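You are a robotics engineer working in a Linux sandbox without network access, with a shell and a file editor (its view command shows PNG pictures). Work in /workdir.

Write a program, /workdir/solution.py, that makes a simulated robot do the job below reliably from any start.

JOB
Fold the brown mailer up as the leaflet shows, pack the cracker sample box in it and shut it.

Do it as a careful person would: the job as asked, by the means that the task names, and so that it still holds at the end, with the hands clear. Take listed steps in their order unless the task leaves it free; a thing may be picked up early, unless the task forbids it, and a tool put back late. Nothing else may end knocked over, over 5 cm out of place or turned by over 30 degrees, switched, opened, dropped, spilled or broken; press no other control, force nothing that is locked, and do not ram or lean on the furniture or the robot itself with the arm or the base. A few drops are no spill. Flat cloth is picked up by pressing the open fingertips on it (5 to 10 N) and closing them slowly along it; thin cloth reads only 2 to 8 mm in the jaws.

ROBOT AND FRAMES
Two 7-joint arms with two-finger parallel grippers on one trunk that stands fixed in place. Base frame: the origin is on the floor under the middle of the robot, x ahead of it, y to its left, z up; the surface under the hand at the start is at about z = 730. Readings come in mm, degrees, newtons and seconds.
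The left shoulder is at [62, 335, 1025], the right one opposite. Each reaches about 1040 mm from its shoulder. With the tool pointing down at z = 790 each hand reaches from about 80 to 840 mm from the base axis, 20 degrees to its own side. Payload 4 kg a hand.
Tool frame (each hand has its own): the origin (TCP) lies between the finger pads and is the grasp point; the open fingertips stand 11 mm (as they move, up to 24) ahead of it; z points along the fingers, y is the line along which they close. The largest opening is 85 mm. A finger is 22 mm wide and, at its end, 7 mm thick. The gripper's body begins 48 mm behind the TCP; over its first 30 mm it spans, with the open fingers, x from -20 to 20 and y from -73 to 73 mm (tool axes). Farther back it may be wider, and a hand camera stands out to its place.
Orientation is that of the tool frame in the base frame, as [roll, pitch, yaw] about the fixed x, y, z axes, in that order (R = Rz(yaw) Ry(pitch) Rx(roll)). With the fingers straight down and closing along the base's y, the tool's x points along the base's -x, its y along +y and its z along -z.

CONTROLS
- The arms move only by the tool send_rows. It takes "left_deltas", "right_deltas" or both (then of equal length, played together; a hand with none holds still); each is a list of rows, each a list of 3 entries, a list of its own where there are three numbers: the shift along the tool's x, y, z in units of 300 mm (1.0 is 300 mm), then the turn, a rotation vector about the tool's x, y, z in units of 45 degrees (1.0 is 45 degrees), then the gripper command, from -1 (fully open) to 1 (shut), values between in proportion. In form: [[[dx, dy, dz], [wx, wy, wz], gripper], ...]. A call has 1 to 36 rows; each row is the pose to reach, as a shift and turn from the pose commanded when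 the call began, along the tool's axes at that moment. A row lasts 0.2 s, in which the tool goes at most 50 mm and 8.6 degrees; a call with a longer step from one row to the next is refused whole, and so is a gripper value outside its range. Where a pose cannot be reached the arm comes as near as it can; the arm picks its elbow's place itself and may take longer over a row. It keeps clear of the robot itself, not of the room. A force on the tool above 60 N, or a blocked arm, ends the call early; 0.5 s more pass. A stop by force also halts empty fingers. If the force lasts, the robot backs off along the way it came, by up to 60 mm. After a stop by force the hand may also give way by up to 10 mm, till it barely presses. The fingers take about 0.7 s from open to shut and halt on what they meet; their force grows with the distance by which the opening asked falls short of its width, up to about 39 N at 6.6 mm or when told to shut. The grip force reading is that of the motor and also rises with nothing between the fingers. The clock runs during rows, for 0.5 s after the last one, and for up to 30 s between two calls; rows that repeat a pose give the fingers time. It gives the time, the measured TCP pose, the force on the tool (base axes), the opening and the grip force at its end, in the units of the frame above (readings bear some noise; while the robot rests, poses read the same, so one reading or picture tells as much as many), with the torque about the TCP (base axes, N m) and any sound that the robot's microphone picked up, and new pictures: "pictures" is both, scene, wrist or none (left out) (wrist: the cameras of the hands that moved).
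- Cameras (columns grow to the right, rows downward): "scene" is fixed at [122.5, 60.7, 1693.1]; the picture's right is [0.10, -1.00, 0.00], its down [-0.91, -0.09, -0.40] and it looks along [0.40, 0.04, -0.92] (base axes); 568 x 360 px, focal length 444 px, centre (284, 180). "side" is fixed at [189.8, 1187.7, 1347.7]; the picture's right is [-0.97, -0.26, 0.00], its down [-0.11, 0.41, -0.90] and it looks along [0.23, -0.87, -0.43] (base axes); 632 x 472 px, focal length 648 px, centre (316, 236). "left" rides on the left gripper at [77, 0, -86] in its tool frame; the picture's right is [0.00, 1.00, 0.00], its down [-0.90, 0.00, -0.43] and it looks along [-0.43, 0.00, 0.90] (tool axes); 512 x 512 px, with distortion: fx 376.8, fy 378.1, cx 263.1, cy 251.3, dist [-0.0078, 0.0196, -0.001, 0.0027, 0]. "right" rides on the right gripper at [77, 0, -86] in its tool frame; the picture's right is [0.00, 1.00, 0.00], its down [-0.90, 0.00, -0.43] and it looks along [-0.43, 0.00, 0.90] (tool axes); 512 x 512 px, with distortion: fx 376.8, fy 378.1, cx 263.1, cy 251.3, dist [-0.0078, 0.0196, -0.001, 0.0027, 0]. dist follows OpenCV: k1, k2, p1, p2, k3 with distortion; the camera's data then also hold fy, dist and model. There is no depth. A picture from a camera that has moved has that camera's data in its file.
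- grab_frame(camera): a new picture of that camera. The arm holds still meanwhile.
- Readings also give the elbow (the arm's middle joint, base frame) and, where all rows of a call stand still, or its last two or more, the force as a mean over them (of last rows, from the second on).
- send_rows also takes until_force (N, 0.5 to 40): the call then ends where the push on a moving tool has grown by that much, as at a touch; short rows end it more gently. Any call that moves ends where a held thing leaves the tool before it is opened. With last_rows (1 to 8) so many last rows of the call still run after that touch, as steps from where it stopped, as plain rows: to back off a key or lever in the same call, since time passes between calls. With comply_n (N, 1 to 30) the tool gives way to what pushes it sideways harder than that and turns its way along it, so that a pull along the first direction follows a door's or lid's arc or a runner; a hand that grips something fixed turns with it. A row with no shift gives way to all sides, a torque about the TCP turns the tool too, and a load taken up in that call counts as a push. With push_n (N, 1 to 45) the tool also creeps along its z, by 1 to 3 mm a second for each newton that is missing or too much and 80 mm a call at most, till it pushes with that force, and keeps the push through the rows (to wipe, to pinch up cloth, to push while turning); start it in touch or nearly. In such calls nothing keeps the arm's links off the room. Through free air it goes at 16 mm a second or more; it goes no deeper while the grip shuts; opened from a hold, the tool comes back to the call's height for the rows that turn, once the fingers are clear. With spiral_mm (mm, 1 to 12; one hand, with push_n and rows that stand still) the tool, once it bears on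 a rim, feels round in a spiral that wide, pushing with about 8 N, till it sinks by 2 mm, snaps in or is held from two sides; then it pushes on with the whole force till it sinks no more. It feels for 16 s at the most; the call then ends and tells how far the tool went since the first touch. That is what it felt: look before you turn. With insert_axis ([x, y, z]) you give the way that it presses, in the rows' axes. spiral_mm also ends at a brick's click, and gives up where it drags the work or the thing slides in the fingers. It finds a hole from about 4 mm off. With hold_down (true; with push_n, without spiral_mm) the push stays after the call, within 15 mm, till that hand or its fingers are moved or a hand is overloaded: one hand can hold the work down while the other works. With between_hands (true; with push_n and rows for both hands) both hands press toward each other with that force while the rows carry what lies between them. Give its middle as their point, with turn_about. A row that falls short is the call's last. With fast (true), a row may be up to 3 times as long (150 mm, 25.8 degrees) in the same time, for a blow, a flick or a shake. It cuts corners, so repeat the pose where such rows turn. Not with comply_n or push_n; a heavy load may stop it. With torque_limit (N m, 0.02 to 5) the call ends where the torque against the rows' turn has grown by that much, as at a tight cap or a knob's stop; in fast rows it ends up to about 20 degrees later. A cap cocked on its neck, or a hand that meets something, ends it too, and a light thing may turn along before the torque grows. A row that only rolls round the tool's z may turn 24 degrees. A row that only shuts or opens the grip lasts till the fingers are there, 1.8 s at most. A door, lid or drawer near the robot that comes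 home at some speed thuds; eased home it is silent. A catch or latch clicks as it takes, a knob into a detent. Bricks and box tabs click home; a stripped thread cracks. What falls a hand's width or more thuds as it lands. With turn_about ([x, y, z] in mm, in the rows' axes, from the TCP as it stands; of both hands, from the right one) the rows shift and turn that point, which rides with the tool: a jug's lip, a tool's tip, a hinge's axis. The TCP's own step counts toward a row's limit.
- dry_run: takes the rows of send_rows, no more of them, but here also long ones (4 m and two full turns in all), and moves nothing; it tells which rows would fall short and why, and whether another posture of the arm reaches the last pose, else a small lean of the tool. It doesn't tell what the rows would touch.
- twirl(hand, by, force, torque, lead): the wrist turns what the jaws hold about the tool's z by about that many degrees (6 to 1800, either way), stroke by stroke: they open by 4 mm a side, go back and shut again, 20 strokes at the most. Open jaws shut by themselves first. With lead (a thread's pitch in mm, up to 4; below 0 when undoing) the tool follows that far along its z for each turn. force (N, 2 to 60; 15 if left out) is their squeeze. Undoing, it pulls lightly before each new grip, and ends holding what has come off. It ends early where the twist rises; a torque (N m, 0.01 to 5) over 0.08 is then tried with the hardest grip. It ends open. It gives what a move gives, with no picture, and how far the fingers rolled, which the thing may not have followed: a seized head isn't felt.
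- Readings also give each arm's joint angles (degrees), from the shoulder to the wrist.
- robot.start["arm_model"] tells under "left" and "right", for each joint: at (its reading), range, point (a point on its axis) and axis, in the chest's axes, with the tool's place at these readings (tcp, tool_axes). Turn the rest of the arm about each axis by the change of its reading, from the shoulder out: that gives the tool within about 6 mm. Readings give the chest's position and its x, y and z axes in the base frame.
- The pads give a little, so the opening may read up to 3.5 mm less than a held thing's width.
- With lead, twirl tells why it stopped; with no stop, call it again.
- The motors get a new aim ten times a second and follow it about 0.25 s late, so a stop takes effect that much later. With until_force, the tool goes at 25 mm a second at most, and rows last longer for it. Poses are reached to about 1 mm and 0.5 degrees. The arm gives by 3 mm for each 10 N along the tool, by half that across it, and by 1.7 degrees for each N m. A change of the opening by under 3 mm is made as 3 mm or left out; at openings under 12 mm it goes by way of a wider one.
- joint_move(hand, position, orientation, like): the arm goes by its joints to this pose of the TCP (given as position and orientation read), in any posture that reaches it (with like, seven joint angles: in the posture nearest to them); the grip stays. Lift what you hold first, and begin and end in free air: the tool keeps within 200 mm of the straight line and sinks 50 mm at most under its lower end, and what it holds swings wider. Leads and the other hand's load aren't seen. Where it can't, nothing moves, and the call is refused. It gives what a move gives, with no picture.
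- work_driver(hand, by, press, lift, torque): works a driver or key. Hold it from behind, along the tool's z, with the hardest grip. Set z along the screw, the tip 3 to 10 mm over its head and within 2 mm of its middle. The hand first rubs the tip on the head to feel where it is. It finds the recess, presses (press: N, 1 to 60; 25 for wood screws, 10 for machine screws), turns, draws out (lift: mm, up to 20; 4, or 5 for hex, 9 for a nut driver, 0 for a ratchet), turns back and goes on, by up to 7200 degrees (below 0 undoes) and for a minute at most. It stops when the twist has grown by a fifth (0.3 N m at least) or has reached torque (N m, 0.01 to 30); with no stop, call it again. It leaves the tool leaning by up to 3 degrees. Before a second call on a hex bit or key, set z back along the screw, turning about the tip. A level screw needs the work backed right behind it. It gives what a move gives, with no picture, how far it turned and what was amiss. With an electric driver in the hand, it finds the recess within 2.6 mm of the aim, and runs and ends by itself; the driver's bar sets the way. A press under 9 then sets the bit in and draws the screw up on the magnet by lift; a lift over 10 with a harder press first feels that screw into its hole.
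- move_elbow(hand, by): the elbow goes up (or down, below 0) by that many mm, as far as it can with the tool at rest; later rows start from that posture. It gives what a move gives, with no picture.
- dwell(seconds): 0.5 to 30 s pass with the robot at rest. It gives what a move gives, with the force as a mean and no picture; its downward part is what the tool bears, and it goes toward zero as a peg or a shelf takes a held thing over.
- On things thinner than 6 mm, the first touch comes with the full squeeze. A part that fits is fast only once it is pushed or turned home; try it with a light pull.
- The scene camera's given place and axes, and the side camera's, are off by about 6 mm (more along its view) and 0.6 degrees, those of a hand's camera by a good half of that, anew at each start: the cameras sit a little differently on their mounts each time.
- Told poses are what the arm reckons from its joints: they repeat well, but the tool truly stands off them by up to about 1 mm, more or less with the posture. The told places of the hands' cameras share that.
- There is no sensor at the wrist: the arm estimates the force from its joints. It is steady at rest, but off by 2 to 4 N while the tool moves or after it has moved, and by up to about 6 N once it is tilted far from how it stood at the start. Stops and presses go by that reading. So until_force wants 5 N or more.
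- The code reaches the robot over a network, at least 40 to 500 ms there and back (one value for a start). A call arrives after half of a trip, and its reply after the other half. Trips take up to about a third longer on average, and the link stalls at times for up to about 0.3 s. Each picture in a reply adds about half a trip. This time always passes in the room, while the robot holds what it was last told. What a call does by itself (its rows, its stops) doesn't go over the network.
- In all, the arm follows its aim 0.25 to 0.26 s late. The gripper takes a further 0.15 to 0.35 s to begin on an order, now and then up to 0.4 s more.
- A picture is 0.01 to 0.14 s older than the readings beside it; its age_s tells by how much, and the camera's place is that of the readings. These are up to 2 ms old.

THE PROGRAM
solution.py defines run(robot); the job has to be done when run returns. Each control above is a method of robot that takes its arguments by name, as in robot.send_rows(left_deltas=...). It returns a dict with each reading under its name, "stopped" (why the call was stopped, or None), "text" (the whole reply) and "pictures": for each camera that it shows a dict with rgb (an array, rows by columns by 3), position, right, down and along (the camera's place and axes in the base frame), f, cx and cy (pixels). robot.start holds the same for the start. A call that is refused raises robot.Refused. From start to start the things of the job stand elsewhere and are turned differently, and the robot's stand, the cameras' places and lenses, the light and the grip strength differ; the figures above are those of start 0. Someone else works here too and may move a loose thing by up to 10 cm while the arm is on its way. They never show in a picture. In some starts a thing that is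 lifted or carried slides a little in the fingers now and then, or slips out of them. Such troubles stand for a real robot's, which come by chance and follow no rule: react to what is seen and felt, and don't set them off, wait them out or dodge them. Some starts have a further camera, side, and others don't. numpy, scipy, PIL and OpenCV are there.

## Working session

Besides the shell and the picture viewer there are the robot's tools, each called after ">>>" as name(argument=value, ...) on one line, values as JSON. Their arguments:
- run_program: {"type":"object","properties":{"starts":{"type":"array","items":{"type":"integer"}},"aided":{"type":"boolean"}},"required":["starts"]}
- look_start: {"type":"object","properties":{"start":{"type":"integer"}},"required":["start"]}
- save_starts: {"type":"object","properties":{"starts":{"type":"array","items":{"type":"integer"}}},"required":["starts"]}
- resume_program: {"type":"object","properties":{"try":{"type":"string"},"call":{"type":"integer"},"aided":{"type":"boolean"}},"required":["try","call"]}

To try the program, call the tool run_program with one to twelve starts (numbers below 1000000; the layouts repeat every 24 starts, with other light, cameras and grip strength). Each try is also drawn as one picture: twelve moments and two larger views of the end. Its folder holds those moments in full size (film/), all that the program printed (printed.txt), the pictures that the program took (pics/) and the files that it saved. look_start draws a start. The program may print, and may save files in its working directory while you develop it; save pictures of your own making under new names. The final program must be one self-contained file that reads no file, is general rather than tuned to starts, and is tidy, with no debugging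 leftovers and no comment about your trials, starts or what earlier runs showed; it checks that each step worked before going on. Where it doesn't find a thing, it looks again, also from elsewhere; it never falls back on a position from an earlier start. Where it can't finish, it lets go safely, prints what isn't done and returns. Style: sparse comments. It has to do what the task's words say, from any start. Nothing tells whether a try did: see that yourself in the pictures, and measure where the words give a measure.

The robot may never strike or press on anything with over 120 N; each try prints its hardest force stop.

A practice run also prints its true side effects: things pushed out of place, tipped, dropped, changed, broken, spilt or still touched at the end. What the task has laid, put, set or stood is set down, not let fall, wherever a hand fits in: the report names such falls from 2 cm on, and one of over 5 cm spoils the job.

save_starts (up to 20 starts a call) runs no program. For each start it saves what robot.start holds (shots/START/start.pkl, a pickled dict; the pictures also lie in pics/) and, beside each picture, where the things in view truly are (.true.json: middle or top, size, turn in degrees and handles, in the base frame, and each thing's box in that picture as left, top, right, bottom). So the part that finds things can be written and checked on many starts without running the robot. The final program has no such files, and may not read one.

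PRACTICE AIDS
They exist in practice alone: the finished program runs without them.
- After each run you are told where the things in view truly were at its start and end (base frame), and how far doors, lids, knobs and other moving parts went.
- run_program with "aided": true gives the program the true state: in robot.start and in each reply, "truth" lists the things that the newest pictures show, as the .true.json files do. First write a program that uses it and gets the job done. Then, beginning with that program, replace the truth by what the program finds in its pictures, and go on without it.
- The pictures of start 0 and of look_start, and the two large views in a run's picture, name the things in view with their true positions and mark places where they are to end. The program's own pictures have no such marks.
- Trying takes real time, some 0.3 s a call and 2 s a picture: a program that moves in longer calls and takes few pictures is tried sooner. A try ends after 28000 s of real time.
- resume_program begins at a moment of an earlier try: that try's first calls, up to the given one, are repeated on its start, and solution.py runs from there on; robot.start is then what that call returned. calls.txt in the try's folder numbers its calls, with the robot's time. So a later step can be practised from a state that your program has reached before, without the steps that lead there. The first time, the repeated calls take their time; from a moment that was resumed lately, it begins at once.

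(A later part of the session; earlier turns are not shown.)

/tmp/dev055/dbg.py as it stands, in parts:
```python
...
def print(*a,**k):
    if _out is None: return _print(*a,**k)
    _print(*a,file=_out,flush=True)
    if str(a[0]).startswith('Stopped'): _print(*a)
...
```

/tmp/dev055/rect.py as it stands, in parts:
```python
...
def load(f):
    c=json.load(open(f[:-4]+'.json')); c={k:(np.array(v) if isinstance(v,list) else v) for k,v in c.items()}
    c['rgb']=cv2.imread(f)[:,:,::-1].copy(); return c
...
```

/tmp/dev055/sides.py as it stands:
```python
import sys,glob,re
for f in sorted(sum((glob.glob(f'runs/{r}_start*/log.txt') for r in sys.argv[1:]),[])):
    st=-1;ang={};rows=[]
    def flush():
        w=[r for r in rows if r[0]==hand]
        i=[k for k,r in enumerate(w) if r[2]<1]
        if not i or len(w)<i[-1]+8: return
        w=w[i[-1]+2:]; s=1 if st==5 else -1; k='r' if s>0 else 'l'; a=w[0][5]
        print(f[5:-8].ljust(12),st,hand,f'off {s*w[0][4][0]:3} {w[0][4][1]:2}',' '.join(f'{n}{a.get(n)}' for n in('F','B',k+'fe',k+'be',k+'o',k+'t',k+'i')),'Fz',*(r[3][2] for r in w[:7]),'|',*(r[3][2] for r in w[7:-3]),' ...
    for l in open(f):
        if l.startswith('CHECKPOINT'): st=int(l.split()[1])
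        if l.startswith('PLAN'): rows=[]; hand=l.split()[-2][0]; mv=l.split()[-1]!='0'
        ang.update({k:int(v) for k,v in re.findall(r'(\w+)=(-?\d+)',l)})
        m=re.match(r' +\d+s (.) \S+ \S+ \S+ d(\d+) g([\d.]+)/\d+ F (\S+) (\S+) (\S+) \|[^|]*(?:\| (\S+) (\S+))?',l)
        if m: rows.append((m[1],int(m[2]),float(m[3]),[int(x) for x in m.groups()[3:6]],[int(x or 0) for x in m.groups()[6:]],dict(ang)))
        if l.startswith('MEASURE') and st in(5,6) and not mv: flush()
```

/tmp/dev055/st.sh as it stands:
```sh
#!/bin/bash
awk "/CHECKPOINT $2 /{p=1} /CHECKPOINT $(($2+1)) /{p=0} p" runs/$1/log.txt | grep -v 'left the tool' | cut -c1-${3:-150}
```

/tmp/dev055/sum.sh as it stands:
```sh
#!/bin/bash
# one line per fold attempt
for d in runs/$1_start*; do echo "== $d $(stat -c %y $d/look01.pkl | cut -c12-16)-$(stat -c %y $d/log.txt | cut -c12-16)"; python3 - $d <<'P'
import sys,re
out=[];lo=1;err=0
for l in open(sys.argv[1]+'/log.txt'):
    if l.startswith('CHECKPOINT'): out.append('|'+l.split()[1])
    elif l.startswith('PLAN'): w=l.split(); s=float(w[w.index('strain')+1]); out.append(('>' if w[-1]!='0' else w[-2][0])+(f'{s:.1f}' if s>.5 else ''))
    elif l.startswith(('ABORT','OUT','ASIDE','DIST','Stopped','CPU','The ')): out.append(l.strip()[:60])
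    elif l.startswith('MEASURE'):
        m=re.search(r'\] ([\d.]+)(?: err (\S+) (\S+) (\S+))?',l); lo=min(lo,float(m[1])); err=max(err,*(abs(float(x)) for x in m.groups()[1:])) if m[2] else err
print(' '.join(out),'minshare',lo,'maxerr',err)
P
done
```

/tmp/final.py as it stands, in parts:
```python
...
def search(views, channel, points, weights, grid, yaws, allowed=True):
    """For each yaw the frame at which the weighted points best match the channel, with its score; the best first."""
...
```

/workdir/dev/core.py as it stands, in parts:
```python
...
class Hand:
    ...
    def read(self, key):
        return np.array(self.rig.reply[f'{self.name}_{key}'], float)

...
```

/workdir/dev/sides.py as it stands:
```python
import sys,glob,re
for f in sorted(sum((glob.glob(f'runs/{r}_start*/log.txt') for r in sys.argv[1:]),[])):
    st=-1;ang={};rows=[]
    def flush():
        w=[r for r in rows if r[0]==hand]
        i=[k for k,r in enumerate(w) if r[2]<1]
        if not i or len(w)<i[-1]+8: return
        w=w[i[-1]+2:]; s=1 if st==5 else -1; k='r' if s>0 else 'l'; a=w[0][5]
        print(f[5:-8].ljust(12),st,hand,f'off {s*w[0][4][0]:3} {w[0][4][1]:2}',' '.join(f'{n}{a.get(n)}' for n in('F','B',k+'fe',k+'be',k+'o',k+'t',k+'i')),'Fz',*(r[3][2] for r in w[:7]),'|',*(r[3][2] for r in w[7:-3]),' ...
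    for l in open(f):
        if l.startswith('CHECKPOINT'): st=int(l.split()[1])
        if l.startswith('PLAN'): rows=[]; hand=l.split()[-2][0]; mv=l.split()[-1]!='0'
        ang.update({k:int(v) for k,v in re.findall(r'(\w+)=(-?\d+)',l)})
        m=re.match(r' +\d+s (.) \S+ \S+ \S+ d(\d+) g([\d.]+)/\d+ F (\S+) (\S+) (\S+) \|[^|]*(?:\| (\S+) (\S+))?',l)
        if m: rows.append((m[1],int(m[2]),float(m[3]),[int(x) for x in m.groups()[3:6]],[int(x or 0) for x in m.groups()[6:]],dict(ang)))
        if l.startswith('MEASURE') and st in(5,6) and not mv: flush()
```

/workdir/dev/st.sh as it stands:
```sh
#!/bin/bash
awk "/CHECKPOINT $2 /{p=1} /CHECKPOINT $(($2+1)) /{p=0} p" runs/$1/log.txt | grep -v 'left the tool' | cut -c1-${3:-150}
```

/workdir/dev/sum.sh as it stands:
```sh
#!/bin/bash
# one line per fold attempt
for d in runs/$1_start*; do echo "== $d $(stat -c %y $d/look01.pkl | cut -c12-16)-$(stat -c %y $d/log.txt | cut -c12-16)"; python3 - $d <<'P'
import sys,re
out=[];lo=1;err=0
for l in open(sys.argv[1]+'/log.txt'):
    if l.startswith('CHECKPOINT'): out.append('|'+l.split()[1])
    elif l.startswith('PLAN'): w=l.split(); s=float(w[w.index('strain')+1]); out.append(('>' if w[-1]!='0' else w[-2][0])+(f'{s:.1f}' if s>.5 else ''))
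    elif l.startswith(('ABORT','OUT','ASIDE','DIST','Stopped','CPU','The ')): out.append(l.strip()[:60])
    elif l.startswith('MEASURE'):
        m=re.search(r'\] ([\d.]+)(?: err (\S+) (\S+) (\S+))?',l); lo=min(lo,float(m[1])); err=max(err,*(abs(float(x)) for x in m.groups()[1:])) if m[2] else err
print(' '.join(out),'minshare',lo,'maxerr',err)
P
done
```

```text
truly, at the end (base frame, mm): brown mailer middle [492.0, -61.0, 731.0], turned 51.0 degrees; cracker sample box middle [502.0, -50.0, 747.0], turned -127.0 degrees; brown mailer inside top [489.0, -59.0, 733.0], turned 51.0 degrees; brown mailer left wall top middle [432.0, -135.0, 785.0], turned to 78.6 degrees (shut 90.0, open 0.0); brown mailer left front ear middle [459.0, -157.0, 757.0], turned to 89.5 degrees (shut 90.0, open 0.0); brown mailer left lid wing middle [439.0, -128.0, 763.0], turned to 94.8 degrees (shut 90.0, open 0.0); brown mailer left inner wall middle [434.0, -132.0, 760.0], turned to 100.4 degrees (shut 90.0, open 0.0); brown mailer left outer wall middle [430.0, -138.0, 758.0], turned to 89.6 degrees (shut 90.0, open 0.0); brown mailer right wall top middle [552.0, 12.0, 785.0], turned to 81.7 degrees (shut 90.0, open 0.0); brown mailer lid middle [492.0, -61.0, 782.0], turned to 90.8 degrees (shut 90.0, open 0.0); brown mailer left back ear middle [406.0, -114.0, 756.0], turned to 89.6 degrees (shut 90.0, open 0.0); brown mailer right back ear middle [526.0, 34.0, 756.0], turned to 89.6 degrees (shut 90.0, open 0.0); brown mailer front wall middle [540.0, -100.0, 758.0], turned to 89.0 degrees (shut 90.0, open 0.0); brown mailer tuck flap middle [537.0, -99.0, 757.0], turned to 88.8 degrees (shut 90.0, open 0.0); brown mailer right lid wing middle [546.0, 4.0, 763.0], turned to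 94.8 degrees (shut 90.0, open 0.0); brown mailer right inner wall middle [550.0, 10.0, 759.0], turned to 97.4 degrees (shut 90.0, open 0.0)
truly, parts that move: brown mailer front wall turns from 90 (shut) to 0 (open) degrees: 0 at the start, 0 to 151.9 on the way, 89 at the end; brown mailer left front ear turns from 90 (shut) to 0 (open) degrees: -0 at the start, -48.9 to 153.8 on the way, 89.5 at the end; brown mailer right inner wall turns from 90 (shut) to 0 (open) degrees: 0 at the start, 0 to 131.1 on the way, 97.4 at the end; brown mailer right wall top turns from 90 (shut) to 0 (open) degrees: 0 at the start, 0 to 83.5 on the way, 81.7 at the end; brown mailer right front ear turns from 90 (shut) to 0 (open) degrees: -0 at the start, -48.9 to 151.1 on the way, 89.5 at the end; brown mailer right outer wall turns from 90 (shut) to 0 (open) degrees: 0 at the start, 0 to 90.5 on the way, 89.5 at the end; brown mailer left outer wall turns from 90 (shut) to 0 (open) degrees: 0 at the start, 0 to 90.6 on the way, 89.6 at the end; brown mailer left wall top turns from 90 (shut) to 0 (open) degrees: 0 at the start, 0 to 80.3 on the way, 78.6 at the end

start 764: the program ran to its end; ended at 1105 s after 500 calls; force stops 0; side effects: none; picture: runs/058_start764/film.png
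truly, at the start (base frame, mm): brown mailer middle [634.0, -165.0, 731.0], turned -66.0 degrees; cracker sample box middle [387.0, -286.0, 744.0], turned -164.0 degrees; brown mailer inside top [638.0, -163.0, 733.0], turned -66.0 degrees; brown mailer left inner wall middle [559.0, 3.0, 731.0], turned to 0.0 degrees (shut 90.0, open 0.0); brown mailer left wall top middle [571.0, -23.0, 731.0], turned to 0.0 degrees (shut 90.0, open 0.0); brown mailer left front ear middle [505.0, -89.0, 731.0], turned to -0.0 degrees (shut 90.0, open 0.0); brown mailer left outer wall middle [583.0, -51.0, 731.0], turned to 0.0 degrees (shut 90.0, open 0.0); brown mailer left back ear middle [664.0, -18.0, 731.0], turned to 0.0 degrees (shut 90.0, open 0.0); brown mailer right front ear middle [604.0, -312.0, 731.0], turned to -0.0 degrees (shut 90.0, open 0.0); brown mailer front wall middle [554.0, -201.0, 731.0], turned to 0.0 degrees (shut 90.0, open 0.0); brown mailer left lid wing middle [752.0, 4.0, 731.0], turned to 0.0 degrees (shut 90.0, open 0.0); brown mailer back wall middle [715.0, -129.0, 731.0], turned to -0.0 degrees (shut 90.0, open 0.0); mailer leaflet middle [799.0, -446.0, 863.0], turned -149.0 degrees; brown mailer right wall top middle [697.0, -307.0, 731.0], turned to 0.0 degrees (shut 90.0, open 0.0); brown mailer right inner wall middle [709.0, -333.0, 731.0], turned to 0.0 degrees (shut 90.0, open 0.0); brown mailer right outer wall middle [685.0, -279.0, 731.0], turned to 0.0 degrees (shut 90.0, open 0.0)
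truly, at the end (base frame, mm): brown mailer middle [521.0, -150.0, 731.0], turned 41.0 degrees; cracker sample box middle [510.0, -161.0, 747.0], turned 39.0 degrees; brown mailer inside top [518.0, -147.0, 733.0], turned 41.0 degrees; brown mailer left wall top middle [449.0, -212.0, 785.0], turned to 78.4 degrees (shut 90.0, open 0.0); brown mailer left front ear middle [471.0, -238.0, 757.0], turned to 89.5 degrees (shut 90.0, open 0.0); brown mailer left lid wing middle [457.0, -206.0, 763.0], turned to 94.8 degrees (shut 90.0, open 0.0); brown mailer left inner wall middle [451.0, -210.0, 760.0], turned to 100.7 degrees (shut 90.0, open 0.0); brown mailer left outer wall middle [446.0, -214.0, 758.0], turned to 89.6 degrees (shut 90.0, open 0.0); brown mailer lid middle [521.0, -150.0, 782.0], turned to 90.8 degrees (shut 90.0, open 0.0); brown mailer left back ear middle [427.0, -186.0, 756.0], turned to 89.6 degrees (shut 90.0, open 0.0); brown mailer front wall middle [561.0, -197.0, 758.0], turned to 89.0 degrees (shut 90.0, open 0.0); brown mailer right wall top middle [593.0, -88.0, 785.0], turned to 82.4 degrees (shut 90.0, open 0.0); brown mailer tuck flap middle [559.0, -195.0, 757.0], turned to 88.8 degrees (shut 90.0, open 0.0); brown mailer right back ear middle [571.0, -63.0, 756.0], turned to 89.6 degrees (shut 90.0, open 0.0); brown mailer back wall middle [481.0, -104.0, 758.0], turned to 91.4 degrees (shut 90.0, open 0.0); brown mailer right lid wing middle [587.0, -95.0, 763.0], turned to 93.2 degrees (shut 90.0, open 0.0)
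truly, parts that move: brown mailer left inner wall turns from 90 (shut) to 0 (open) degrees: 0 at the start, 0 to 140.8 on the way, 100.7 at the end; brown mailer left wall top turns from 90 (shut) to 0 (open) degrees: 0 at the start, 0 to 80.2 on the way, 78.4 at the end; brown mailer left front ear turns from 90 (shut) to 0 (open) degrees: -0 at the start, -53.7 to 153.3 on the way, 89.5 at the end; brown mailer left outer wall turns from 90 (shut) to 0 (open) degrees: 0 at the start, 0 to 90.6 on the way, 89.6 at the end; brown mailer left back ear turns from 90 (shut) to 0 (open) degrees: 0 at the start, -57.9 to 143.6 on the way, 89.6 at the end; brown mailer right front ear turns from 90 (shut) to 0 (open) degrees: -0 at the start, -53.7 to 152.3 on the way, 89.5 at the end; brown mailer front wall turns from 90 (shut) to 0 (open) degrees: 0 at the start, 0 to 153.3 on the way, 89 at the end; brown mailer left lid wing turns from 90 (shut) to 0 (open) degrees: 0 at the start, 0 to 164.2 on the way, 94.8 at the end

start 778: the program ran to its end; ended at 828 s after 435 calls; force stops 0; side effects: none; picture: runs/058_start778/film.png
truly, at the start (base frame, mm): brown mailer middle [485.0, 226.0, 731.0], turned -124.0 degrees; cracker sample box middle [457.0, -42.0, 744.0], turned 147.0 degrees; brown mailer inside top [488.0, 224.0, 733.0], turned -124.0 degrees; brown mailer right back ear middle [489.0, 76.0, 731.0], turned to 0.0 degrees (shut 90.0, open 0.0); brown mailer right inner wall middle [382.0, 73.0, 731.0], turned to 0.0 degrees (shut 90.0, open 0.0); brown mailer right lid wing middle [572.0, 39.0, 731.0], turned to 0.0 degrees (shut 90.0, open 0.0); brown mailer right wall top middle [399.0, 97.0, 731.0], turned to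 0.0 degrees (shut 90.0, open 0.0); brown mailer right outer wall middle [415.0, 122.0, 731.0], turned to 0.0 degrees (shut 90.0, open 0.0); brown mailer left front ear middle [481.0, 375.0, 731.0], turned to -0.0 degrees (shut 90.0, open 0.0); brown mailer back wall middle [558.0, 177.0, 731.0], turned to -0.0 degrees (shut 90.0, open 0.0); brown mailer lid middle [630.0, 129.0, 731.0], turned to -0.0 degrees (shut 90.0, open 0.0); brown mailer right front ear middle [345.0, 173.0, 731.0], turned to -0.0 degrees (shut 90.0, open 0.0); brown mailer left wall top middle [571.0, 354.0, 731.0], turned to 0.0 degrees (shut 90.0, open 0.0); brown mailer left inner wall middle [588.0, 379.0, 731.0], turned to 0.0 degrees (shut 90.0, open 0.0); brown mailer left outer wall middle [555.0, 330.0, 731.0], turned to 0.0 degrees (shut 90.0, open 0.0); brown mailer front wall middle [412.0, 275.0, 731.0], turned to 0.0 degrees (shut 90.0, open 0.0)
truly, at the end (base frame, mm): brown mailer middle [490.0, 60.0, 731.0], turned 131.0 degrees; cracker sample box middle [482.0, 72.0, 747.0], turned -49.0 degrees; brown mailer inside top [487.0, 58.0, 733.0], turned 131.0 degrees; brown mailer right wall top middle [428.0, 132.0, 785.0], turned to 78.0 degrees (shut 90.0, open 0.0); brown mailer right front ear middle [454.0, 155.0, 757.0], turned to 89.5 degrees (shut 90.0, open 0.0); brown mailer right lid wing middle [435.0, 126.0, 763.0], turned to 94.3 degrees (shut 90.0, open 0.0); brown mailer right inner wall middle [430.0, 129.0, 760.0], turned to 101.1 degrees (shut 90.0, open 0.0); brown mailer right outer wall middle [426.0, 135.0, 758.0], turned to 89.6 degrees (shut 90.0, open 0.0); brown mailer left wall top middle [552.0, -12.0, 785.0], turned to 78.9 degrees (shut 90.0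, open 0.0); brown mailer lid middle [490.0, 60.0, 782.0], turned to 90.8 degrees (shut 90.0, open 0.0); brown mailer right back ear middle [402.0, 110.0, 756.0], turned to 89.6 degrees (shut 90.0, open 0.0); brown mailer left back ear middle [526.0, -34.0, 756.0], turned to 89.6 degrees (shut 90.0, open 0.0); brown mailer front wall middle [537.0, 101.0, 758.0], turned to 89.0 degrees (shut 90.0, open 0.0); brown mailer tuck flap middle [534.0, 99.0, 757.0], turned to 88.8 degrees (shut 90.0, open 0.0); brown mailer left lid wing middle [546.0, -3.0, 763.0], turned to 97.1 degrees (shut 90.0, open 0.0); brown mailer back wall middle [444.0, 20.0, 758.0], turned to 91.4 degrees (shut 90.0, open 0.0)
truly, parts that move: brown mailer right back ear turns from 90 (shut) to 0 (open) degrees: 0 at the start, -52.4 to 145.6 on the way, 89.6 at the end; brown mailer right inner wall turns from 90 (shut) to 0 (open) degrees: 0 at the start, 0 to 130.6 on the way, 101.1 at the end; brown mailer right lid wing turns from 90 (shut) to 0 (open) degrees: 0 at the start, -0.1 to 163.4 on the way, 94.3 at the end; brown mailer right wall top turns from 90 (shut) to 0 (open) degrees: 0 at the start, 0 to 79.8 on the way, 78 at the end; brown mailer right outer wall turns from 90 (shut) to 0 (open) degrees: 0 at the start, 0 to 90.5 on the way, 89.6 at the end; brown mailer left front ear turns from 90 (shut) to 0 (open) degrees: -0 at the start, -71.5 to 150.9 on the way, 89.5 at the end; brown mailer back wall turns from 90 (shut) to 0 (open) degrees: -0 at the start, -0 to 153.2 on the way, 91.4 at the end; brown mailer lid turns from 90 (shut) to 0 (open) degrees: -0 at the start, -63.4 to 90.8 on the way, 90.8 at the end

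start 807: the program ran to its end; ended at 928 s after 494 calls; force stops 0; side effects: none; picture: runs/058_start807/film.png
truly, at the start (base frame, mm): brown mailer middle [547.0, 81.0, 731.0], turned -85.0 degrees; cracker sample box middle [507.0, -204.0, 744.0], turned -116.0 degrees; brown mailer inside top [551.0, 82.0, 733.0], turned -85.0 degrees; brown mailer left outer wall middle [535.0, 206.0, 731.0], turned to 0.0 degrees (shut 90.0, open 0.0); brown mailer left wall top middle [532.0, 235.0, 731.0], turned to 0.0 degrees (shut 90.0, open 0.0); brown mailer left front ear middle [449.0, 195.0, 731.0], turned to -0.0 degrees (shut 90.0, open 0.0); brown mailer left inner wall middle [529.0, 265.0, 731.0], turned to 0.0 degrees (shut 90.0, open 0.0); brown mailer left back ear middle [622.0, 211.0, 731.0], turned to 0.0 degrees (shut 90.0, open 0.0); brown mailer right inner wall middle [565.0, -102.0, 731.0], turned to 0.0 degrees (shut 90.0, open 0.0); brown mailer front wall middle [460.0, 73.0, 731.0], turned to 0.0 degrees (shut 90.0, open 0.0); brown mailer right wall top middle [562.0, -73.0, 731.0], turned to 0.0 degrees (shut 90.0, open 0.0); brown mailer right front ear middle [472.0, -48.0, 731.0], turned to -0.0 degrees (shut 90.0, open 0.0); brown mailer back wall middle [635.0, 90.0, 731.0], turned to -0.0 degrees (shut 90.0, open 0.0); brown mailer right outer wall middle [559.0, -43.0, 731.0], turned to 0.0 degrees (shut 90.0, open 0.0); brown mailer left lid wing middle [712.0, 204.0, 731.0], turned to 0.0 degrees (shut 90.0, open 0.0); mailer leaflet middle [808.0, -210.0, 863.0], turned -139.0 degrees
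truly, at the end (base frame, mm): brown mailer middle [491.0, -30.0, 731.0], turned 50.0 degrees; cracker sample box middle [480.0, -43.0, 747.0], turned 51.0 degrees; brown mailer inside top [488.0, -27.0, 733.0], turned 50.0 degrees; brown mailer left wall top middle [431.0, -103.0, 785.0], turned to 78.6 degrees (shut 90.0, open 0.0); brown mailer left front ear middle [457.0, -125.0, 757.0], turned to 89.5 degrees (shut 90.0, open 0.0); brown mailer left lid wing middle [437.0, -96.0, 763.0], turned to 94.5 degrees (shut 90.0, open 0.0); brown mailer left inner wall middle [433.0, -100.0, 760.0], turned to 100.4 degrees (shut 90.0, open 0.0); brown mailer left outer wall middle [428.0, -105.0, 758.0], turned to 89.6 degrees (shut 90.0, open 0.0); brown mailer right wall top middle [552.0, 43.0, 785.0], turned to 79.8 degrees (shut 90.0, open 0.0); brown mailer lid middle [491.0, -30.0, 782.0], turned to 90.8 degrees (shut 90.0, open 0.0); brown mailer left back ear middle [405.0, -81.0, 756.0], turned to 89.6 degrees (shut 90.0, open 0.0); brown mailer right back ear middle [526.0, 65.0, 756.0], turned to 89.6 degrees (shut 90.0, open 0.0); brown mailer front wall middle [539.0, -69.0, 758.0], turned to 89.0 degrees (shut 90.0, open 0.0); brown mailer tuck flap middle [537.0, -67.0, 757.0], turned to 88.8 degrees (shut 90.0, open 0.0); brown mailer right lid wing middle [547.0, 35.0, 763.0], turned to 94.3 degrees (shut 90.0, open 0.0); brown mailer right inner wall middle [550.0, 41.0, 760.0], turned to 99.3 degrees (shut 90.0, open 0.0)
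truly, parts that move: brown mailer left outer wall turns from 90 (shut) to 0 (open) degrees: 0 at the start, 0 to 90.6 on the way, 89.6 at the end; brown mailer left wall top turns from 90 (shut) to 0 (open) degrees: 0 at the start, 0 to 80.5 on the way, 78.6 at the end; brown mailer left front ear turns from 90 (shut) to 0 (open) degrees: -0 at the start, -72.6 to 150.2 on the way, 89.5 at the end; brown mailer left inner wall turns from 90 (shut) to 0 (open) degrees: 0 at the start, 0 to 140.6 on the way, 100.4 at the end; brown mailer left back ear turns from 90 (shut) to 0 (open) degrees: 0 at the start, -48.3 to 142.5 on the way, 89.6 at the end; brown mailer right inner wall turns from 90 (shut) to 0 (open) degrees: 0 at the start, 0 to 127.8 on the way, 99.3 at the end; brown mailer front wall turns from 90 (shut) to 0 (open) degrees: 0 at the start, 0 to 159.1 on the way, 89 at the end; brown mailer right wall top turns from 90 (shut) to 0 (open) degrees: 0 at the start, 0 to 81.7 on the way, 79.8 at the end

start 827: the program ran to its end; ended at 1140 s after 555 calls; force stops 0; side effects: none; picture: runs/058_start827/film.png
truly, at the start (base frame, mm): brown mailer middle [604.0, 284.0, 731.0], turned -70.0 degrees; cracker sample box middle [431.0, 45.0, 744.0], turned 157.0 degrees; brown mailer inside top [607.0, 286.0, 733.0], turned -70.0 degrees; brown mailer left inner wall middle [540.0, 457.0, 731.0], turned to 0.0 degrees (shut 90.0, open 0.0); brown mailer left wall top middle [550.0, 430.0, 731.0], turned to 0.0 degrees (shut 90.0, open 0.0); brown mailer left outer wall middle [560.0, 402.0, 731.0], turned to 0.0 degrees (shut 90.0, open 0.0); brown mailer left back ear middle [643.0, 429.0, 731.0], turned to 0.0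 degrees (shut 90.0, open 0.0); brown mailer left front ear middle [480.0, 369.0, 731.0], turned to -0.0 degrees (shut 90.0, open 0.0); brown mailer left lid wing middle [732.0, 445.0, 731.0], turned to 0.0 degrees (shut 90.0, open 0.0); brown mailer back wall middle [686.0, 315.0, 731.0], turned to -0.0 degrees (shut 90.0, open 0.0); brown mailer front wall middle [521.0, 254.0, 731.0], turned to 0.0 degrees (shut 90.0, open 0.0); brown mailer right front ear middle [564.0, 140.0, 731.0], turned to -0.0 degrees (shut 90.0, open 0.0); brown mailer lid middle [767.0, 345.0, 731.0], turned to -0.0 degrees (shut 90.0, open 0.0)
truly, at the end (base frame, mm): brown mailer middle [494.0, 62.0, 731.0], turned 130.0 degrees; cracker sample box middle [487.0, 73.0, 747.0], turned -50.0 degrees; brown mailer inside top [490.0, 60.0, 733.0], turned 130.0 degrees; brown mailer right wall top middle [433.0, 136.0, 785.0], turned to 77.8 degrees (shut 90.0, open 0.0); brown mailer right front ear middle [460.0, 158.0, 757.0], turned to 89.5 degrees (shut 90.0, open 0.0); brown mailer right lid wing middle [440.0, 129.0, 763.0], turned to 93.3 degrees (shut 90.0, open 0.0); brown mailer right inner wall middle [435.0, 133.0, 760.0], turned to 101.2 degrees (shut 90.0, open 0.0); brown mailer right outer wall middle [431.0, 138.0, 758.0], turned to 89.6 degrees (shut 90.0, open 0.0); brown mailer left wall top middle [554.0, -11.0, 785.0], turned to 78.3 degrees (shut 90.0, open 0.0); brown mailer lid middle [493.0, 62.0, 782.0], turned to 90.8 degrees (shut 90.0, open 0.0); brown mailer right back ear middle [407.0, 114.0, 756.0], turned to 89.6 degrees (shut 90.0, open 0.0); brown mailer left back ear middle [528.0, -32.0, 756.0], turned to 89.6 degrees (shut 90.0, open 0.0); brown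 mailer front wall middle [541.0, 102.0, 758.0], turned to 89.1 degrees (shut 90.0, open 0.0); brown mailer tuck flap middle [539.0, 100.0, 757.0], turned to 88.7 degrees (shut 90.0, open 0.0); brown mailer left lid wing middle [549.0, -4.0, 763.0], turned to 91.8 degrees (shut 90.0, open 0.0); brown mailer left inner wall middle [552.0, -8.0, 760.0], turned to 100.8 degrees (shut 90.0, open 0.0)
truly, parts that move: brown mailer left inner wall turns from 90 (shut) to 0 (open) degrees: 0 at the start, 0 to 140.3 on the way, 100.8 at the end; brown mailer left wall top turns from 90 (shut) to 0 (open) degrees: 0 at the start, 0 to 80.2 on the way, 78.3 at the end; brown mailer left outer wall turns from 90 (shut) to 0 (open) degrees: 0 at the start, 0 to 90.6 on the way, 89.6 at the end; brown mailer left back ear turns from 90 (shut) to 0 (open) degrees: 0 at the start, -61 to 142.5 on the way, 89.6 at the end; brown mailer left front ear turns from 90 (shut) to 0 (open) degrees: -0 at the start, -55.1 to 151.5 on the way, 89.5 at the end; brown mailer left lid wing turns from 90 (shut) to 0 (open) degrees: 0 at the start, -0.1 to 159.1 on the way, 91.8 at the end; brown mailer back wall turns from 90 (shut) to 0 (open) degrees: -0 at the start, -0 to 155.8 on the way, 91.4 at the end; brown mailer front wall turns from 90 (shut) to 0 (open) degrees: 0 at the start, 0 to 153.7 on the way, 89.1 at the end
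```

```bash
cd /workdir; dev/sum.sh 058; python3 dev/sides.py 058 | grep ' 5 '
```

```text
== runs/058_start606 03:42-04:01
|0 > r |1 l |2 > l |3 > l |4 r |5 > r |6 l |7 r |8 > r |9 l |10 > r |11 > r The cracker box is packed and the mailer is shut. CPU 47.752473324 287 MB minshare 0.83 maxerr 1.7
== runs/058_start624 03:42-04:02
|0 r |1 > l |2 l |3 > l |4 > r |5 > >0.9 ASIDE 0.5748588870202249 [ 310. -110.   65.] >0.5 r |6 l |7 r |8 > r |9 > l |10 l |11 > r The cracker box is packed and the mailer is shut. CPU 62.824573475 268 MB minshare 0.78 maxerr 1.7
== runs/058_start651 03:42-04:02
|0 > r |1 l |2 l |3 > l |4 > l |5 r |6 l |7 l |8 > r |9 > l |10 l |11 > r The cracker box is packed and the mailer is shut. CPU 48.547772659 269 MB minshare 0.79 maxerr 2.5
== runs/058_start691 03:42-04:03
|0 > > >0.6 ASIDE 0.1566546983157605 [350. -30. -48.] r |1 l |2 > l |3 > r |4 l |5 > r |6 > l |7 l |8 > r |9 > l |10 l |11 > r The cracker box is packed and the mailer is shut. CPU 54.679822132 269 MB minshare 0.8 maxerr 3.1
== runs/058_start718 03:42-04:01
|0 l |1 > l l |2 l |3 > r |4 l |5 r |6 l |7 > r |8 r |9 > l |10 l |11 > l The cracker box is packed and the mailer is shut. CPU 38.936070545 270 MB minshare 0.86 maxerr 1.9
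== runs/058_start741 03:42-04:03
|0 > l |1 > l |2 > l |3 > r |4 l |5 > r0.7 |6 l |7 > r |8 > r |9 > l |10 l |11 > l The cracker box is packed and the mailer is shut. CPU 48.572377554 268 MB minshare 0.85 maxerr 2.1
== runs/058_start764 03:42-04:03
|0 > > >0.6 l |1 r |2 > r |3 > r |4 l |5 > r |6 > l |7 r |8 > r |9 > l |10 l |11 > l The cracker box is packed and the mailer is shut. CPU 48.869918153 268 MB minshare 0.8 maxerr 1.4
== runs/058_start778 03:42-03:59
|0 > > r |1 l |2 l |3 > l |4 > l |5 r |6 l |7 l |8 > r |9 l |10 r |11 > r The cracker box is packed and the mailer is shut. CPU 44.203589248 269 MB minshare 0.82 maxerr 1.8
== runs/058_start807 03:42-04:01
|0 > > r |1 l |2 > l |3 > r |4 l |5 > >0.7 r |6 > l |7 > r |8 r |9 > l |10 l |11 > l The cracker box is packed and the mailer is shut. CPU 48.081083838 277 MB minshare 0.85 maxerr 1.5
== runs/058_start827 03:42-04:05
|0 > >0.6 r |1 l |2 > l |3 > l |4 > l |5 r |6 > l |7 l |8 > r |9 > l |10 l |11 > r The cracker box is packed and the mailer is shut. CPU 46.346592438 269 MB minshare 0.83 maxerr 2.0
058_start606 5 r off  -3  0 F87 B81 rfe88 rbe88 ro81 rt8 ri90 Fz 4 2 3 3 4 11 6 | 24 31 32 34 38 41 -1 | Fx -4 2 d 1
058_start606 6 l off  -5  1 F87 B88 lfe88 lbe88 lo79 lt14 li90 Fz 1 2 3 5 5 12 9 | 21 30 35 40 42 47 | Fx -9 -2 d 26
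058_start624 5 r off  -3  2 F85 B81 rfe88 rbe87 ro79 rt6 ri92 Fz 4 2 3 4 5 9 6 | 19 25 28 30 | Fx -3 1 d 20
058_start651 5 r off  -2  1 F79 B80 rfe87 rbe87 ro81 rt8 ri93 Fz 6 4 3 4 11 13 8 | 28 32 33 37 39 43 3 6 18 24 27 | Fx -4 0 d 13
058_start651 6 l off  -5  2 F87 B87 lfe89 lbe88 lo80 lt9 li92 Fz 0 1 2 2 5 9 5 | 20 26 30 32 37 | Fx -5 -2 d 22
058_start691 5 r off  -5  2 F88 B77 rfe87 rbe86 ro77 rt11 ri91 Fz 2 0 5 0 2 4 2 | 22 25 29 33 36 39 | Fx -11 -2 d 27
058_start718 5 r off  -5  1 F79 B77 rfe88 rbe86 ro78 rt8 ri92 Fz 5 2 4 6 16 7 4 | 17 24 27 31 34 36 | Fx -5 1 d 33
058_start718 6 l off  -3  2 F87 B86 lfe89 lbe89 lo80 lt8 li90 Fz 4 2 4 2 4 10 5 | 16 21 | Fx -6 0 d 14
058_start741 5 r off  -3  2 F87 B79 rfe88 rbe87 ro81 rt8 ri91 Fz 2 1 1 1 4 5 3 | 19 24 27 32 34 37 | Fx -2 1 d 34
058_start764 5 r off  -4  1 F88 B81 rfe88 rbe88 ro81 rt8 ri94 Fz -2 2 2 2 4 4 4 | 21 28 32 35 38 | Fx -5 1 d 25
058_start764 6 l off  -5  1 F88 B88 lfe89 lbe88 lo79 lt8 li92 Fz 3 2 2 2 5 9 6 | 17 24 26 30 | Fx -8 0 d 25
058_start778 5 r off  -4 -1 F80 B80 rfe87 rbe87 ro80 rt9 ri89 Fz 2 0 3 0 4 8 4 | 20 24 28 31 35 38 0 | Fx -6 -3 d 1
058_start807 5 r off  -2  0 F90 B79 rfe89 rbe88 ro85 rt7 ri89 Fz 0 3 2 1 4 9 8 | 15 23 26 28 | Fx -1 -1 d 20
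058_start827 5 r off  -5  0 F80 B80 rfe85 rbe86 ro78 rt9 ri93 Fz 1 0 3 2 2 7 1 | 21 28 28 31 34 38 -4 | Fx -6 0 d 1
058_start827 6 l off  -4  1 F88 B88 lfe89 lbe88 lo78 lt9 li93 Fz 3 3 3 2 5 10 7 | 16 15 16 15 15 15 6 7 18 | Fx -4 3 d 0
```

```bash
cd /workdir && dev/st.sh 058_start827 6 190 | tail -n 42; dev/st.sh 058_start606 5 140 | sed -n 13,25p; dev/st.sh 058_start624 5 150 | grep -v '^  [0-9]\|CHECK\|crackers'
```

```text
   >> left hand out of reach, approached as far as the arm can: row 1 (row 1: the arm would meet the other arm; short by 24.0 mm and 2.0 degrees)
   >> left hand out of reach, approached as far as the arm can: row 1 (row 1: the arm would meet the other arm; short by 24.0 mm and 2.0 degrees)
   >> left hand out of reach, approached as far as the arm can: row 1 (row 1: the arm would meet the other arm; short by 24.0 mm and 2.0 degrees)
   >> left hand out of reach, approached as far as the arm can: row 1 (row 1: the arm would meet the other arm; short by 24.0 mm and 2.0 degrees)
  698s l -91 33 22 d0 g9.2/5 F -2 1 15 |  | 4 1 0 
   >> left hand out of reach, approached as far as the arm can: row 2 (row 2: the arm would meet the other arm; short by 4.0 mm and 0.0 degrees)
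   >> left hand out of reach, approached as far as the arm can: row 1 (row 1: the arm would meet the other arm; short by 4.0 mm and 0.0 degrees)
   >> left hand out of reach, approached as far as the arm can: row 1 (row 1: the arm would meet the other arm; short by 6.0 mm and 1.0 degrees)
   >> left hand out of reach, approached as far as the arm can: row 1 (row 1: the arm would meet the other arm; short by 8.0 mm and 1.0 degrees)
   >> left hand out of reach, approached as far as the arm can: row 1 (row 1: the arm would meet the other arm; short by 10.0 mm and 1.0 degrees)
   >> left hand out of reach, approached as far as the arm can: row 1 (row 1: the arm would meet the other arm; short by 12.0 mm and 1.0 degrees)
   >> left hand out of reach, approached as far as the arm can: row 1 (row 1: the arm would meet the other arm; short by 14.0 mm and 1.0 degrees)
   >> left hand out of reach, approached as far as the arm can: row 1 (row 1: the arm would meet the other arm; short by 16.0 mm and 2.0 degrees)
   >> left hand out of reach, approached as far as the arm can: row 1 (row 1: the arm would meet the other arm; short by 18.0 mm and 2.0 degrees)
   >> left hand out of reach, approached as far as the arm can: row 1 (row 1: the arm would meet the other arm; short by 20.0 mm and 2.0 degrees)
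   >> left hand out of reach, approached as far as the arm can: row 1 (row 1: the arm would meet the other arm; short by 21.0 mm and 2.0 degrees)
   >> left hand out of reach, approached as far as the arm can: row 1 (row 1: the arm would meet the other arm; short by 23.0 mm and 2.0 degrees)
   >> left hand out of reach, approached as far as the arm can: row 1 (row 1: the arm would meet the other arm; short by 25.0 mm and 2.0 degrees)
   >> left hand out of reach, approached as far as the arm can: row 1 (row 1: the arm would meet the other arm; short by 27.0 mm and 3.0 degrees)
   >> left hand out of reach, approached as far as the arm can: row 1 (row 1: the arm would meet the other arm; short by 27.0 mm and 3.0 degrees)
   >> left hand out of reach, approached as far as the arm can: row 1 (row 1: the arm would meet the other arm; short by 27.0 mm and 3.0 degrees)
   >> left hand out of reach, approached as far as the arm can: row 1 (row 1: the arm would meet the other arm; short by 27.0 mm and 3.0 degrees)
  716s l -91 33 22 d0 g9.2/5 F -2 0 15 |  | 4 1 0 
  718s l -90 32 22 d6 g14.1/0 F -3 4 6 | li=114 | 4 1 0 
  719s l -91 32 22 d4 g9.2/3 F -3 3 7 | li=117 | 4 1 0 
   >> left hand out of reach, approached as far as the arm can: row 7 (row 7: the arm would meet the other arm; short by 3.0 mm and 0.0 degrees)
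   >> left hand out of reach, approached as far as the arm can: row 1 (row 1: the arm would meet the other arm; short by 6.0 mm and 0.0 degrees)
   >> left hand out of reach, approached as far as the arm can: row 1 (row 1: the arm would meet the other arm; short by 6.0 mm and 1.0 degrees)
   >> heard: click, click
   >> left hand out of reach, approached as far as the arm can: row 1 (row 1: the arm would meet the other arm; short by 6.0 mm and 1.0 degrees)
   >> left hand out of reach, approached as far as the arm can: row 1 (row 1: the arm would meet the other arm; short by 6.0 mm and 1.0 degrees)
  726s l -91 32 19 d0 g9.6/4 F -3 2 18 | lt=80 li=100 | 4 1 0 
   >> left hand out of reach, approached as far as the arm can: row 1 (row 1: the arm would meet the other arm; short by 4.0 mm and 1.0 degrees)
  727s l -91 32 19 d0 g9.6/4 F -4 2 18 |  | 4 1 0 
   >> left hand out of reach, approached as far as the arm can: row 1 (row 1: the arm would meet the other arm; short by 4.0 mm and 1.0 degrees)
  728s l -90 31 18 d0 g30.0/0 F -3 2 18 |  | 4 1 0 
  730s l -89 28 80 d9 g30.0/0 F -3 0 0 |  | 4 1 0 
  732s r -10 0 80 d1 g29.6/0 F 0 -1 -1 |  | 4 1 0 
UNWIND left [ -38   21  -45   88 -175  -59   87]
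    to [ 26  19  46  90 -32  67 -61]
MEASURE 749s [609.7 116.8 -89.9] 0.88 err 0.8 0.3 -0.1 lo=90 li=100(94)
  crackers [419.5  53.2 157. ] 0.32 err [-1.2 -3.   0. ] 0
PLAN roll the right wall over and lock it try 0 strain 0.00 [548.9  30.9 -79.8] right 0
CHECK 393s [548.4  30.7 -79.8] 0.71 err 0.8 0.3 -0.2 
  394s l 10 -1 80 d2 g30.3/0 F 2 1 -1 |  | 1 0 -0 
  398s l 10 -1 17 d1 g30.3/0 F 2 -1 -1 |  | 1 0 -0 
  399s l 10 -1 7 d22 g31.5/4 F 3 -1 29 |  | 1 0 -0 
CHECK 400s [548.4  31.  -79.8] 0.74 err 1.1 0.2 -0.2 
  406s r 94 36 33 d1 g44.4/0 F 0 0 1 |  | 1 0 -0 
  407s r 96 36 33 d1 g2.7/32 F 2 -1 0 | rbe=90 | 1 0 -0 
  410s r 95 28 24 d1 g3.3/32 F 3 -1 1 | B=92 | 1 0 -0 
  411s r 95 28 25 d1 g30.0/0 F 1 -2 1 | B=84 rbe=82 | 1 0 -0 
  414s r 158 0 72 d0 g44.7/0 F 0 1 -1 |  | 1 0 -0 
  415s r 199 -1 42 d1 g44.7/0 F 0 0 0 |  | 1 0 -0 
  416s r 194 -1 2 d2 g45.3/1 F 1 -1 4 |  | 1 0 -0 
PLAN roll the right wall over and lock it try 0 strain 0.37 [ 640.  180. -110.] right 1
MEASURE 389s [ 639.3  180.6 -110. ] 0.90 err 0.3 0.8 -0.0 ro=0 ri=0
PLAN roll the right wall over and lock it try 0 strain 0.90 [ 580.  120. -100.] right 1
ASIDE 0.5748588870202249 [ 310. -110.   65.]
HELD 424s [ 639.3  180.6 -110. ] 0.00 err 0.3 0.8 -0.1 ro=0 ri=0
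  in hand [ 2.  0. -0.]
MEASURE 436s [ 639.3  180.6 -110. ] 0.90 err 0.3 0.9 -0.0 ro=0 ri=0
PLAN roll the right wall over and lock it try 0 strain 0.54 [ 550.   30. -100.] right 1
MEASURE 474s [549.3  29.7 -99.9] 0.86 err -0.4 0.7 -0.1 ro=0 ri=-0
PLAN roll the right wall over and lock it try 0 strain 0.15 [549.3  29.7 -99.9] right 0
   >> heard: click, click
UNWIND right [ -32   49  -98   88 -126  -81   28]
    to [ 49  18  48  91 -27  66 -83]
MEASURE 564s [548.7  30.5 -99. ] 0.87 err 0.3 1.4 0.0 ro=90 ri=100(94)
```

```bash
cd /workdir && for f in runs/05[3-68]_start*/log.txt; do awk -v f=$f '/CHECKPOINT/{s=$2} /out of reach/{k=s":"($0~/other arm/?"arm":($0~/joint/?"joint":"other")); c[k]++} END{o=""; for(k in c) o=o" "k"="c[k]; if(o!="") print substr(f,6,12),o}' $f; done; dev/st.sh 058_start827 6 150 | grep -v 'out of reach' | sed -n 1,32p; python3 - <<'E'
import pickle,glob
for f in sorted(glob.glob('/workdir/runs/058_start827/look*.pkl')):
    d=pickle.load(open(f,'rb'))
    if d['step']==6: r=d['reply']; print(d['tag'],d['t'],r['left_elbow'],r['right_elbow'],r['left_joint angles'],r['right_joint angles'])
E
```

```text
053_start14/  6:arm=21
055_start339  6:arm=7
058_start827  6:arm=74
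CHECKPOINT 6 556.5 [array([ 21,  17,  37,  90, -29,  65, -64]), array([ 53,  24,  44,  83, -28,  62, -92])]
PLAN roll the left wall over and lock it try 0 strain 0.17 [610. 120. -90.] left 1
CHECK 570s [ 610.6  126.5 -100.3] 0.69 err 0.9 0.2 0.2 
  572s l 0 -61 79 d1 g32.6/0 F 0 1 -1 |  | 1 0 0 
  575s l 0 -62 21 d1 g32.6/0 F -1 1 2 |  | 1 0 0 
  576s l 0 -61 17 d1 g3.0/31 F 0 2 2 |  | 1 0 0 
CHECK 578s [ 611.1  126.4 -100.2] 0.61 err 0.8 -0.1 0.3 
  581s l 18 -60 17 d1 g3.0/32 F -2 1 3 |  | 9 0 10 
  584s l 18 -60 18 d1 g31.8/0 F -2 1 0 |  | 9 0 10 
  585s l 18 -60 79 d0 g31.8/0 F 0 1 -1 |  | 9 0 10 
MEASURE 594s [609.7 119.2 -90.1] 0.90 err 1.2 0.4 0.1 li=-0
  crackers [420.   53.7 157. ] 0.31 err [-1.5 -3.7  0. ] 0
PLAN roll the left wall over and lock it try 0 strain 0.02 [609.7 119.2 -90.1] left 0
CHECK 600s [609.7 119.4 -90.2] 0.74 err 1.2 0.1 0.2 
  601s r -10 -1 79 d1 g30.3/0 F 1 0 -1 |  | 1 0 0 
  605s r -10 -1 16 d1 g30.3/0 F 0 0 0 |  | 1 0 0 
  608s r -11 -1 7 d30 g26.3/0 F -2 1 29 |  | 1 0 0 
CHECK 610s [609.9 119.5 -90.1] 0.69 err 1.3 -0.1 0.1 
  616s l -200 0 42 d1 g45.1/0 F 0 0 -1 |  | 1 0 0 
  618s l -195 -1 2 d3 g45.5/1 F -2 -1 6 |  | 1 0 0 
  622s l -149 -1 51 d8 g46.2/4 F -5 1 9 | lt=8 li=62 | 4 1 0 
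  625s l -226 36 16 d0 g0.0/29 F 0 0 0 | lt=1 li=30 | 4 1 0 
  628s l -131 36 81 d1 g0.0/29 F -1 1 2 | lo=36 lt=12 li=61 | 4 1 0 
  630s l -105 36 52 d1 g44.8/2 F -3 0 2 | lbe=86 lo=55 li=96 | 4 1 0 
  632s l -86 36 48 d1 g44.8/1 F -3 1 3 | lfe=89 lbe=88 lo=78 lt=9 li=93 | 4 1 0 
  634s l -84 34 49 d1 g44.4/0 F -3 1 3 | li=100 | 4 1 0 
  636s l -83 33 46 d0 g38.9/1 F -2 1 3 | lo=83 li=112 | 4 1 0 
  638s l -83 32 43 d1 g33.3/2 F -2 0 2 | lo=86 li=126 | 4 1 0 
  639s l -87 32 37 d2 g24.4/2 F -1 -1 5 | lo=90 lt=11 li=140 | 4 1 0 
  641s l -87 32 32 d7 g17.0/7 F 4 -2 10 | lt=30 li=133 | 4 1 0 
  643s l -89 32 29 d6 g12.6/14 F 4 -2 7 | lt=46 li=127 | 4 1 0 
  646s l -91 33 23 d9 g9.2/5 F -1 2 16 | lt=59 li=120 | 4 1 0 
check 569.8 [324.0, 235.1, 1338.0] [156.0, -240.1, 1425.0] [20.9, 41.9, -0.4, 86.7, 0.3, 51.3, 78.6] [46.6, 17.5, 47.5, 91.9, -18.3, 76.8, -86.1]
check 577.5 [352.1, 225.1, 1308.9] [156.0, -240.1, 1425.0] [20.8, 47.5, -0.8, 89.2, 0.8, 43.1, 78.2] [46.6, 17.5, 47.5, 91.9, -18.3, 76.8, -86.1]
measure 593.8 [185.0, 285.9, 1424.1] [171.9, -194.0, 1407.0] [22.5, 17.8, 39.6, 90.8, -29.5, 65.6, -63.9] [52.6, 24.2, 42.4, 83.2, -26.6, 61.9, -94.4]
check 599.8 [185.0, 285.9, 1424.1] [333.9, -94.9, 1240.0] [22.5, 17.8, 39.6, 90.8, -29.5, 65.6, -63.9] [41.6, 58.8, 27.4, 60.3, -52.8, 62.0, -93.3]
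check 609.7 [186.1, 285.0, 1423.8] [353.0, -87.0, 1203.9] [22.3, 18.0, 39.6, 90.7, -29.6, 65.6, -63.8] [40.6, 64.4, 24.2, 61.7, -55.0, 55.3, -89.0]
measure 749.1 [189.9, 272.9, 1421.1] [173.2, -194.0, 1407.2] [26.8, 19.1, 46.2, 90.7, -32.5, 67.2, -61.3] [52.5, 24.2, 42.4, 83.2, -26.7, 62.1, -94.5]
```

```bash
cd /workdir && python3 - <<'E'
import pickle,glob,re
out=[]
for D in sorted(glob.glob('/workdir/runs/05[3-68]_start*')):
    t=open(D+'/log.txt').read()
    if 'CHECKPOINT 7' not in t: continue
    s=t[t.index('CHECKPOINT 6'):t.index('CHECKPOINT 7')]; s=s[s.rindex('PLAN'):]
    sp=re.search(r'\[(.*?)\]',s)[1].split(); h=re.findall(r's r .* d(\d+) g',s)[2]; u=re.search(r'UNWIND left (.*)',s); T=float(re.findall(r'CHECK (\d+)s',s)[-1]) if 'CHECK' in s else 0
    e=None
    for f in sorted(glob.glob(D+'/look*.pkl')):
        d=pickle.load(open(f,'rb'))
        if d['step']==6 and d['tag']=='check': e=[round(x) for x in d['reply']['right_elbow']],round(d['reply']['right_orientation'][2])
        if d['step']>6: break
    out.append((float(sp[1]),D[14:],[round(float(x)) for x in sp],h,s.count('out of reach'),e,u and u[1]))
for o in sorted(out)[-24:]: print(*o[1:])
E
grep -m3 -B2 -A3 'out of reach' runs/053_start14/log.txt | cut -c1-170;  grep -m1 -B2 -A3 'out of reach' runs/055_start339/log.txt | cut -c1-170
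```

```text
055_start235 [610, 90, -90] 28 0 ([354, -96, 1214], -90) [ -45   29  -67   88 -158  -61   69]
053_start0 [610, 90, -90] 29 0 ([334, -104, 1250], -90) [ -49   41  -87   88 -138  -69   53]
054_start83 [609, 90, -90] 29 0 ([372, -173, 1260], 90) [ -40   24  -55   88 -167  -59   77]
054_start26 [579, 90, -100] 25 0 ([376, -255, 1292], 80) [ -47   30  -73   89 -155  -64   65]
054_start135 [608, 90, -90] 27 0 ([332, -99, 1248], -90) [ -40   24  -56   89 -167  -59   77]
056_start432 [608, 90, -90] 29 0 ([335, -61, 1195], -90) [ -49   38  -84   88 -142  -67   56]
058_start807 [610, 90, -90] 27 0 ([328, -43, 1178], -90) [ -40   24  -55   88 -168  -59   77]
056_start484 [609, 91, -90] 29 0 ([355, -95, 1212], -90) [ -43   27  -62   88 -162  -60   72]
055_start135 [608, 91, -89] 26 0 ([324, -37, 1170], -89) [ -43   26  -61   89 -163  -59   73]
055_start339 [609, 92, -90] 29 7 ([354, -94, 1212], -90) [ -34   20  -44   89 -175  -58   83]
053_start1 [582, 94, -101] 28 0 ([280, -58, 1259], -101) [ -48   33  -77   89 -151  -66   62]
058_start827 [610, 119, -90] 30 74 ([353, -87, 1204], -90) [ -38   21  -45   88 -175  -59   87]
053_start14 [610, 120, -90] 30 21 ([335, -93, 1238], -90) [ -39   21  -45   88 -175  -59   87]
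056_start566 [610, 120, -90] 30 0 ([353, -85, 1202], -90) [ -50   32  -72   88 -154  -63   69]
054_start36 [609, 121, -90] 30 0 ([331, -86, 1236], -90) [ -49   30  -68   88 -158  -62   72]
056_start599 [609, 122, -90] 29 0 ([350, -82, 1201], -90) [ -47   26  -61   88 -164  -60   78]
058_start718 [639, 153, -91] 32 0 ([436, -213, 1174], 90) None
058_start741 [638, 153, -90] 32 0 ([414, -166, 1182], 90) None
055_start285 [637, 153, -90] 32 0 ([435, -210, 1174], 91) None
055_start310 [639, 158, -90] 32 0 ([405, -142, 1176], 91) [ -49   27  -58   86 -166  -59   84]
058_start778 [608, 181, -90] 31 0 ([406, -159, 1192], 90) [ -55   29  -65   86 -162  -63   83]
056_start538 [609, 183, -90] 30 0 ([429, -199, 1180], 91) [ -59   49  -95   86 -133  -76   60]
056_start457 [608, 185, -90] 30 0 ([426, -195, 1182], 91) [ -57   32  -69   86 -158  -64   81]
053_start10 [607, 212, -91] 31 0 ([401, -180, 1221], 89) [ -59   34  -70   84 -157  -66   83]
  502s l -93 33 23 d10 g9.2/7 F 1 -1 16 | lt=60 li=119 | 3 1 0 
  504s l -93 33 21 d15 g9.2/7 F 2 0 21 | lt=65 li=115 | 3 1 0 
   >> left hand out of reach, approached as far as the arm can: row 2 (row 2: the arm would meet the other arm; short by 3.0 mm and 0.0 degrees)
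   >> left hand out of reach, approached as far as the arm can: row 1 (row 1: the arm would meet the other arm; short by 18.0 mm and 1.0 degrees)
   >> left hand out of reach, approached as far as the arm can: row 1 (row 1: the arm would meet the other arm; short by 17.0 mm and 1.0 degrees)
   >> left hand out of reach, approached as far as the arm can: row 1 (row 1: the arm would meet the other arm; short by 17.0 mm and 1.0 degrees)
   >> left hand out of reach, approached as far as the arm can: row 1 (row 1: the arm would meet the other arm; short by 17.0 mm and 1.0 degrees)
  508s l -93 33 21 d0 g9.5/7 F 1 1 19 | lt=72 li=108 | 3 1 0 
  593s l -92 33 23 d9 g9.9/6 F 3 1 12 | lt=58 li=121 | 3 1 0 
  596s l -92 32 20 d13 g9.5/6 F 1 2 17 | lt=77 li=103 | 3 1 0 
   >> left hand out of reach, approached as far as the arm can: row 2 (row 2: the arm would meet the other arm; short by 3.0 mm and 0.0 degrees)
   >> heard: click, click
   >> left hand out of reach, approached as far as the arm can: row 1 (row 1: the arm would meet the other arm; short by 15.0 mm and 1.0 degrees)
   >> left hand out of reach, approached as far as the arm can: row 1 (row 1: the arm would meet the other arm; short by 15.0 mm and 1.0 degrees)
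```

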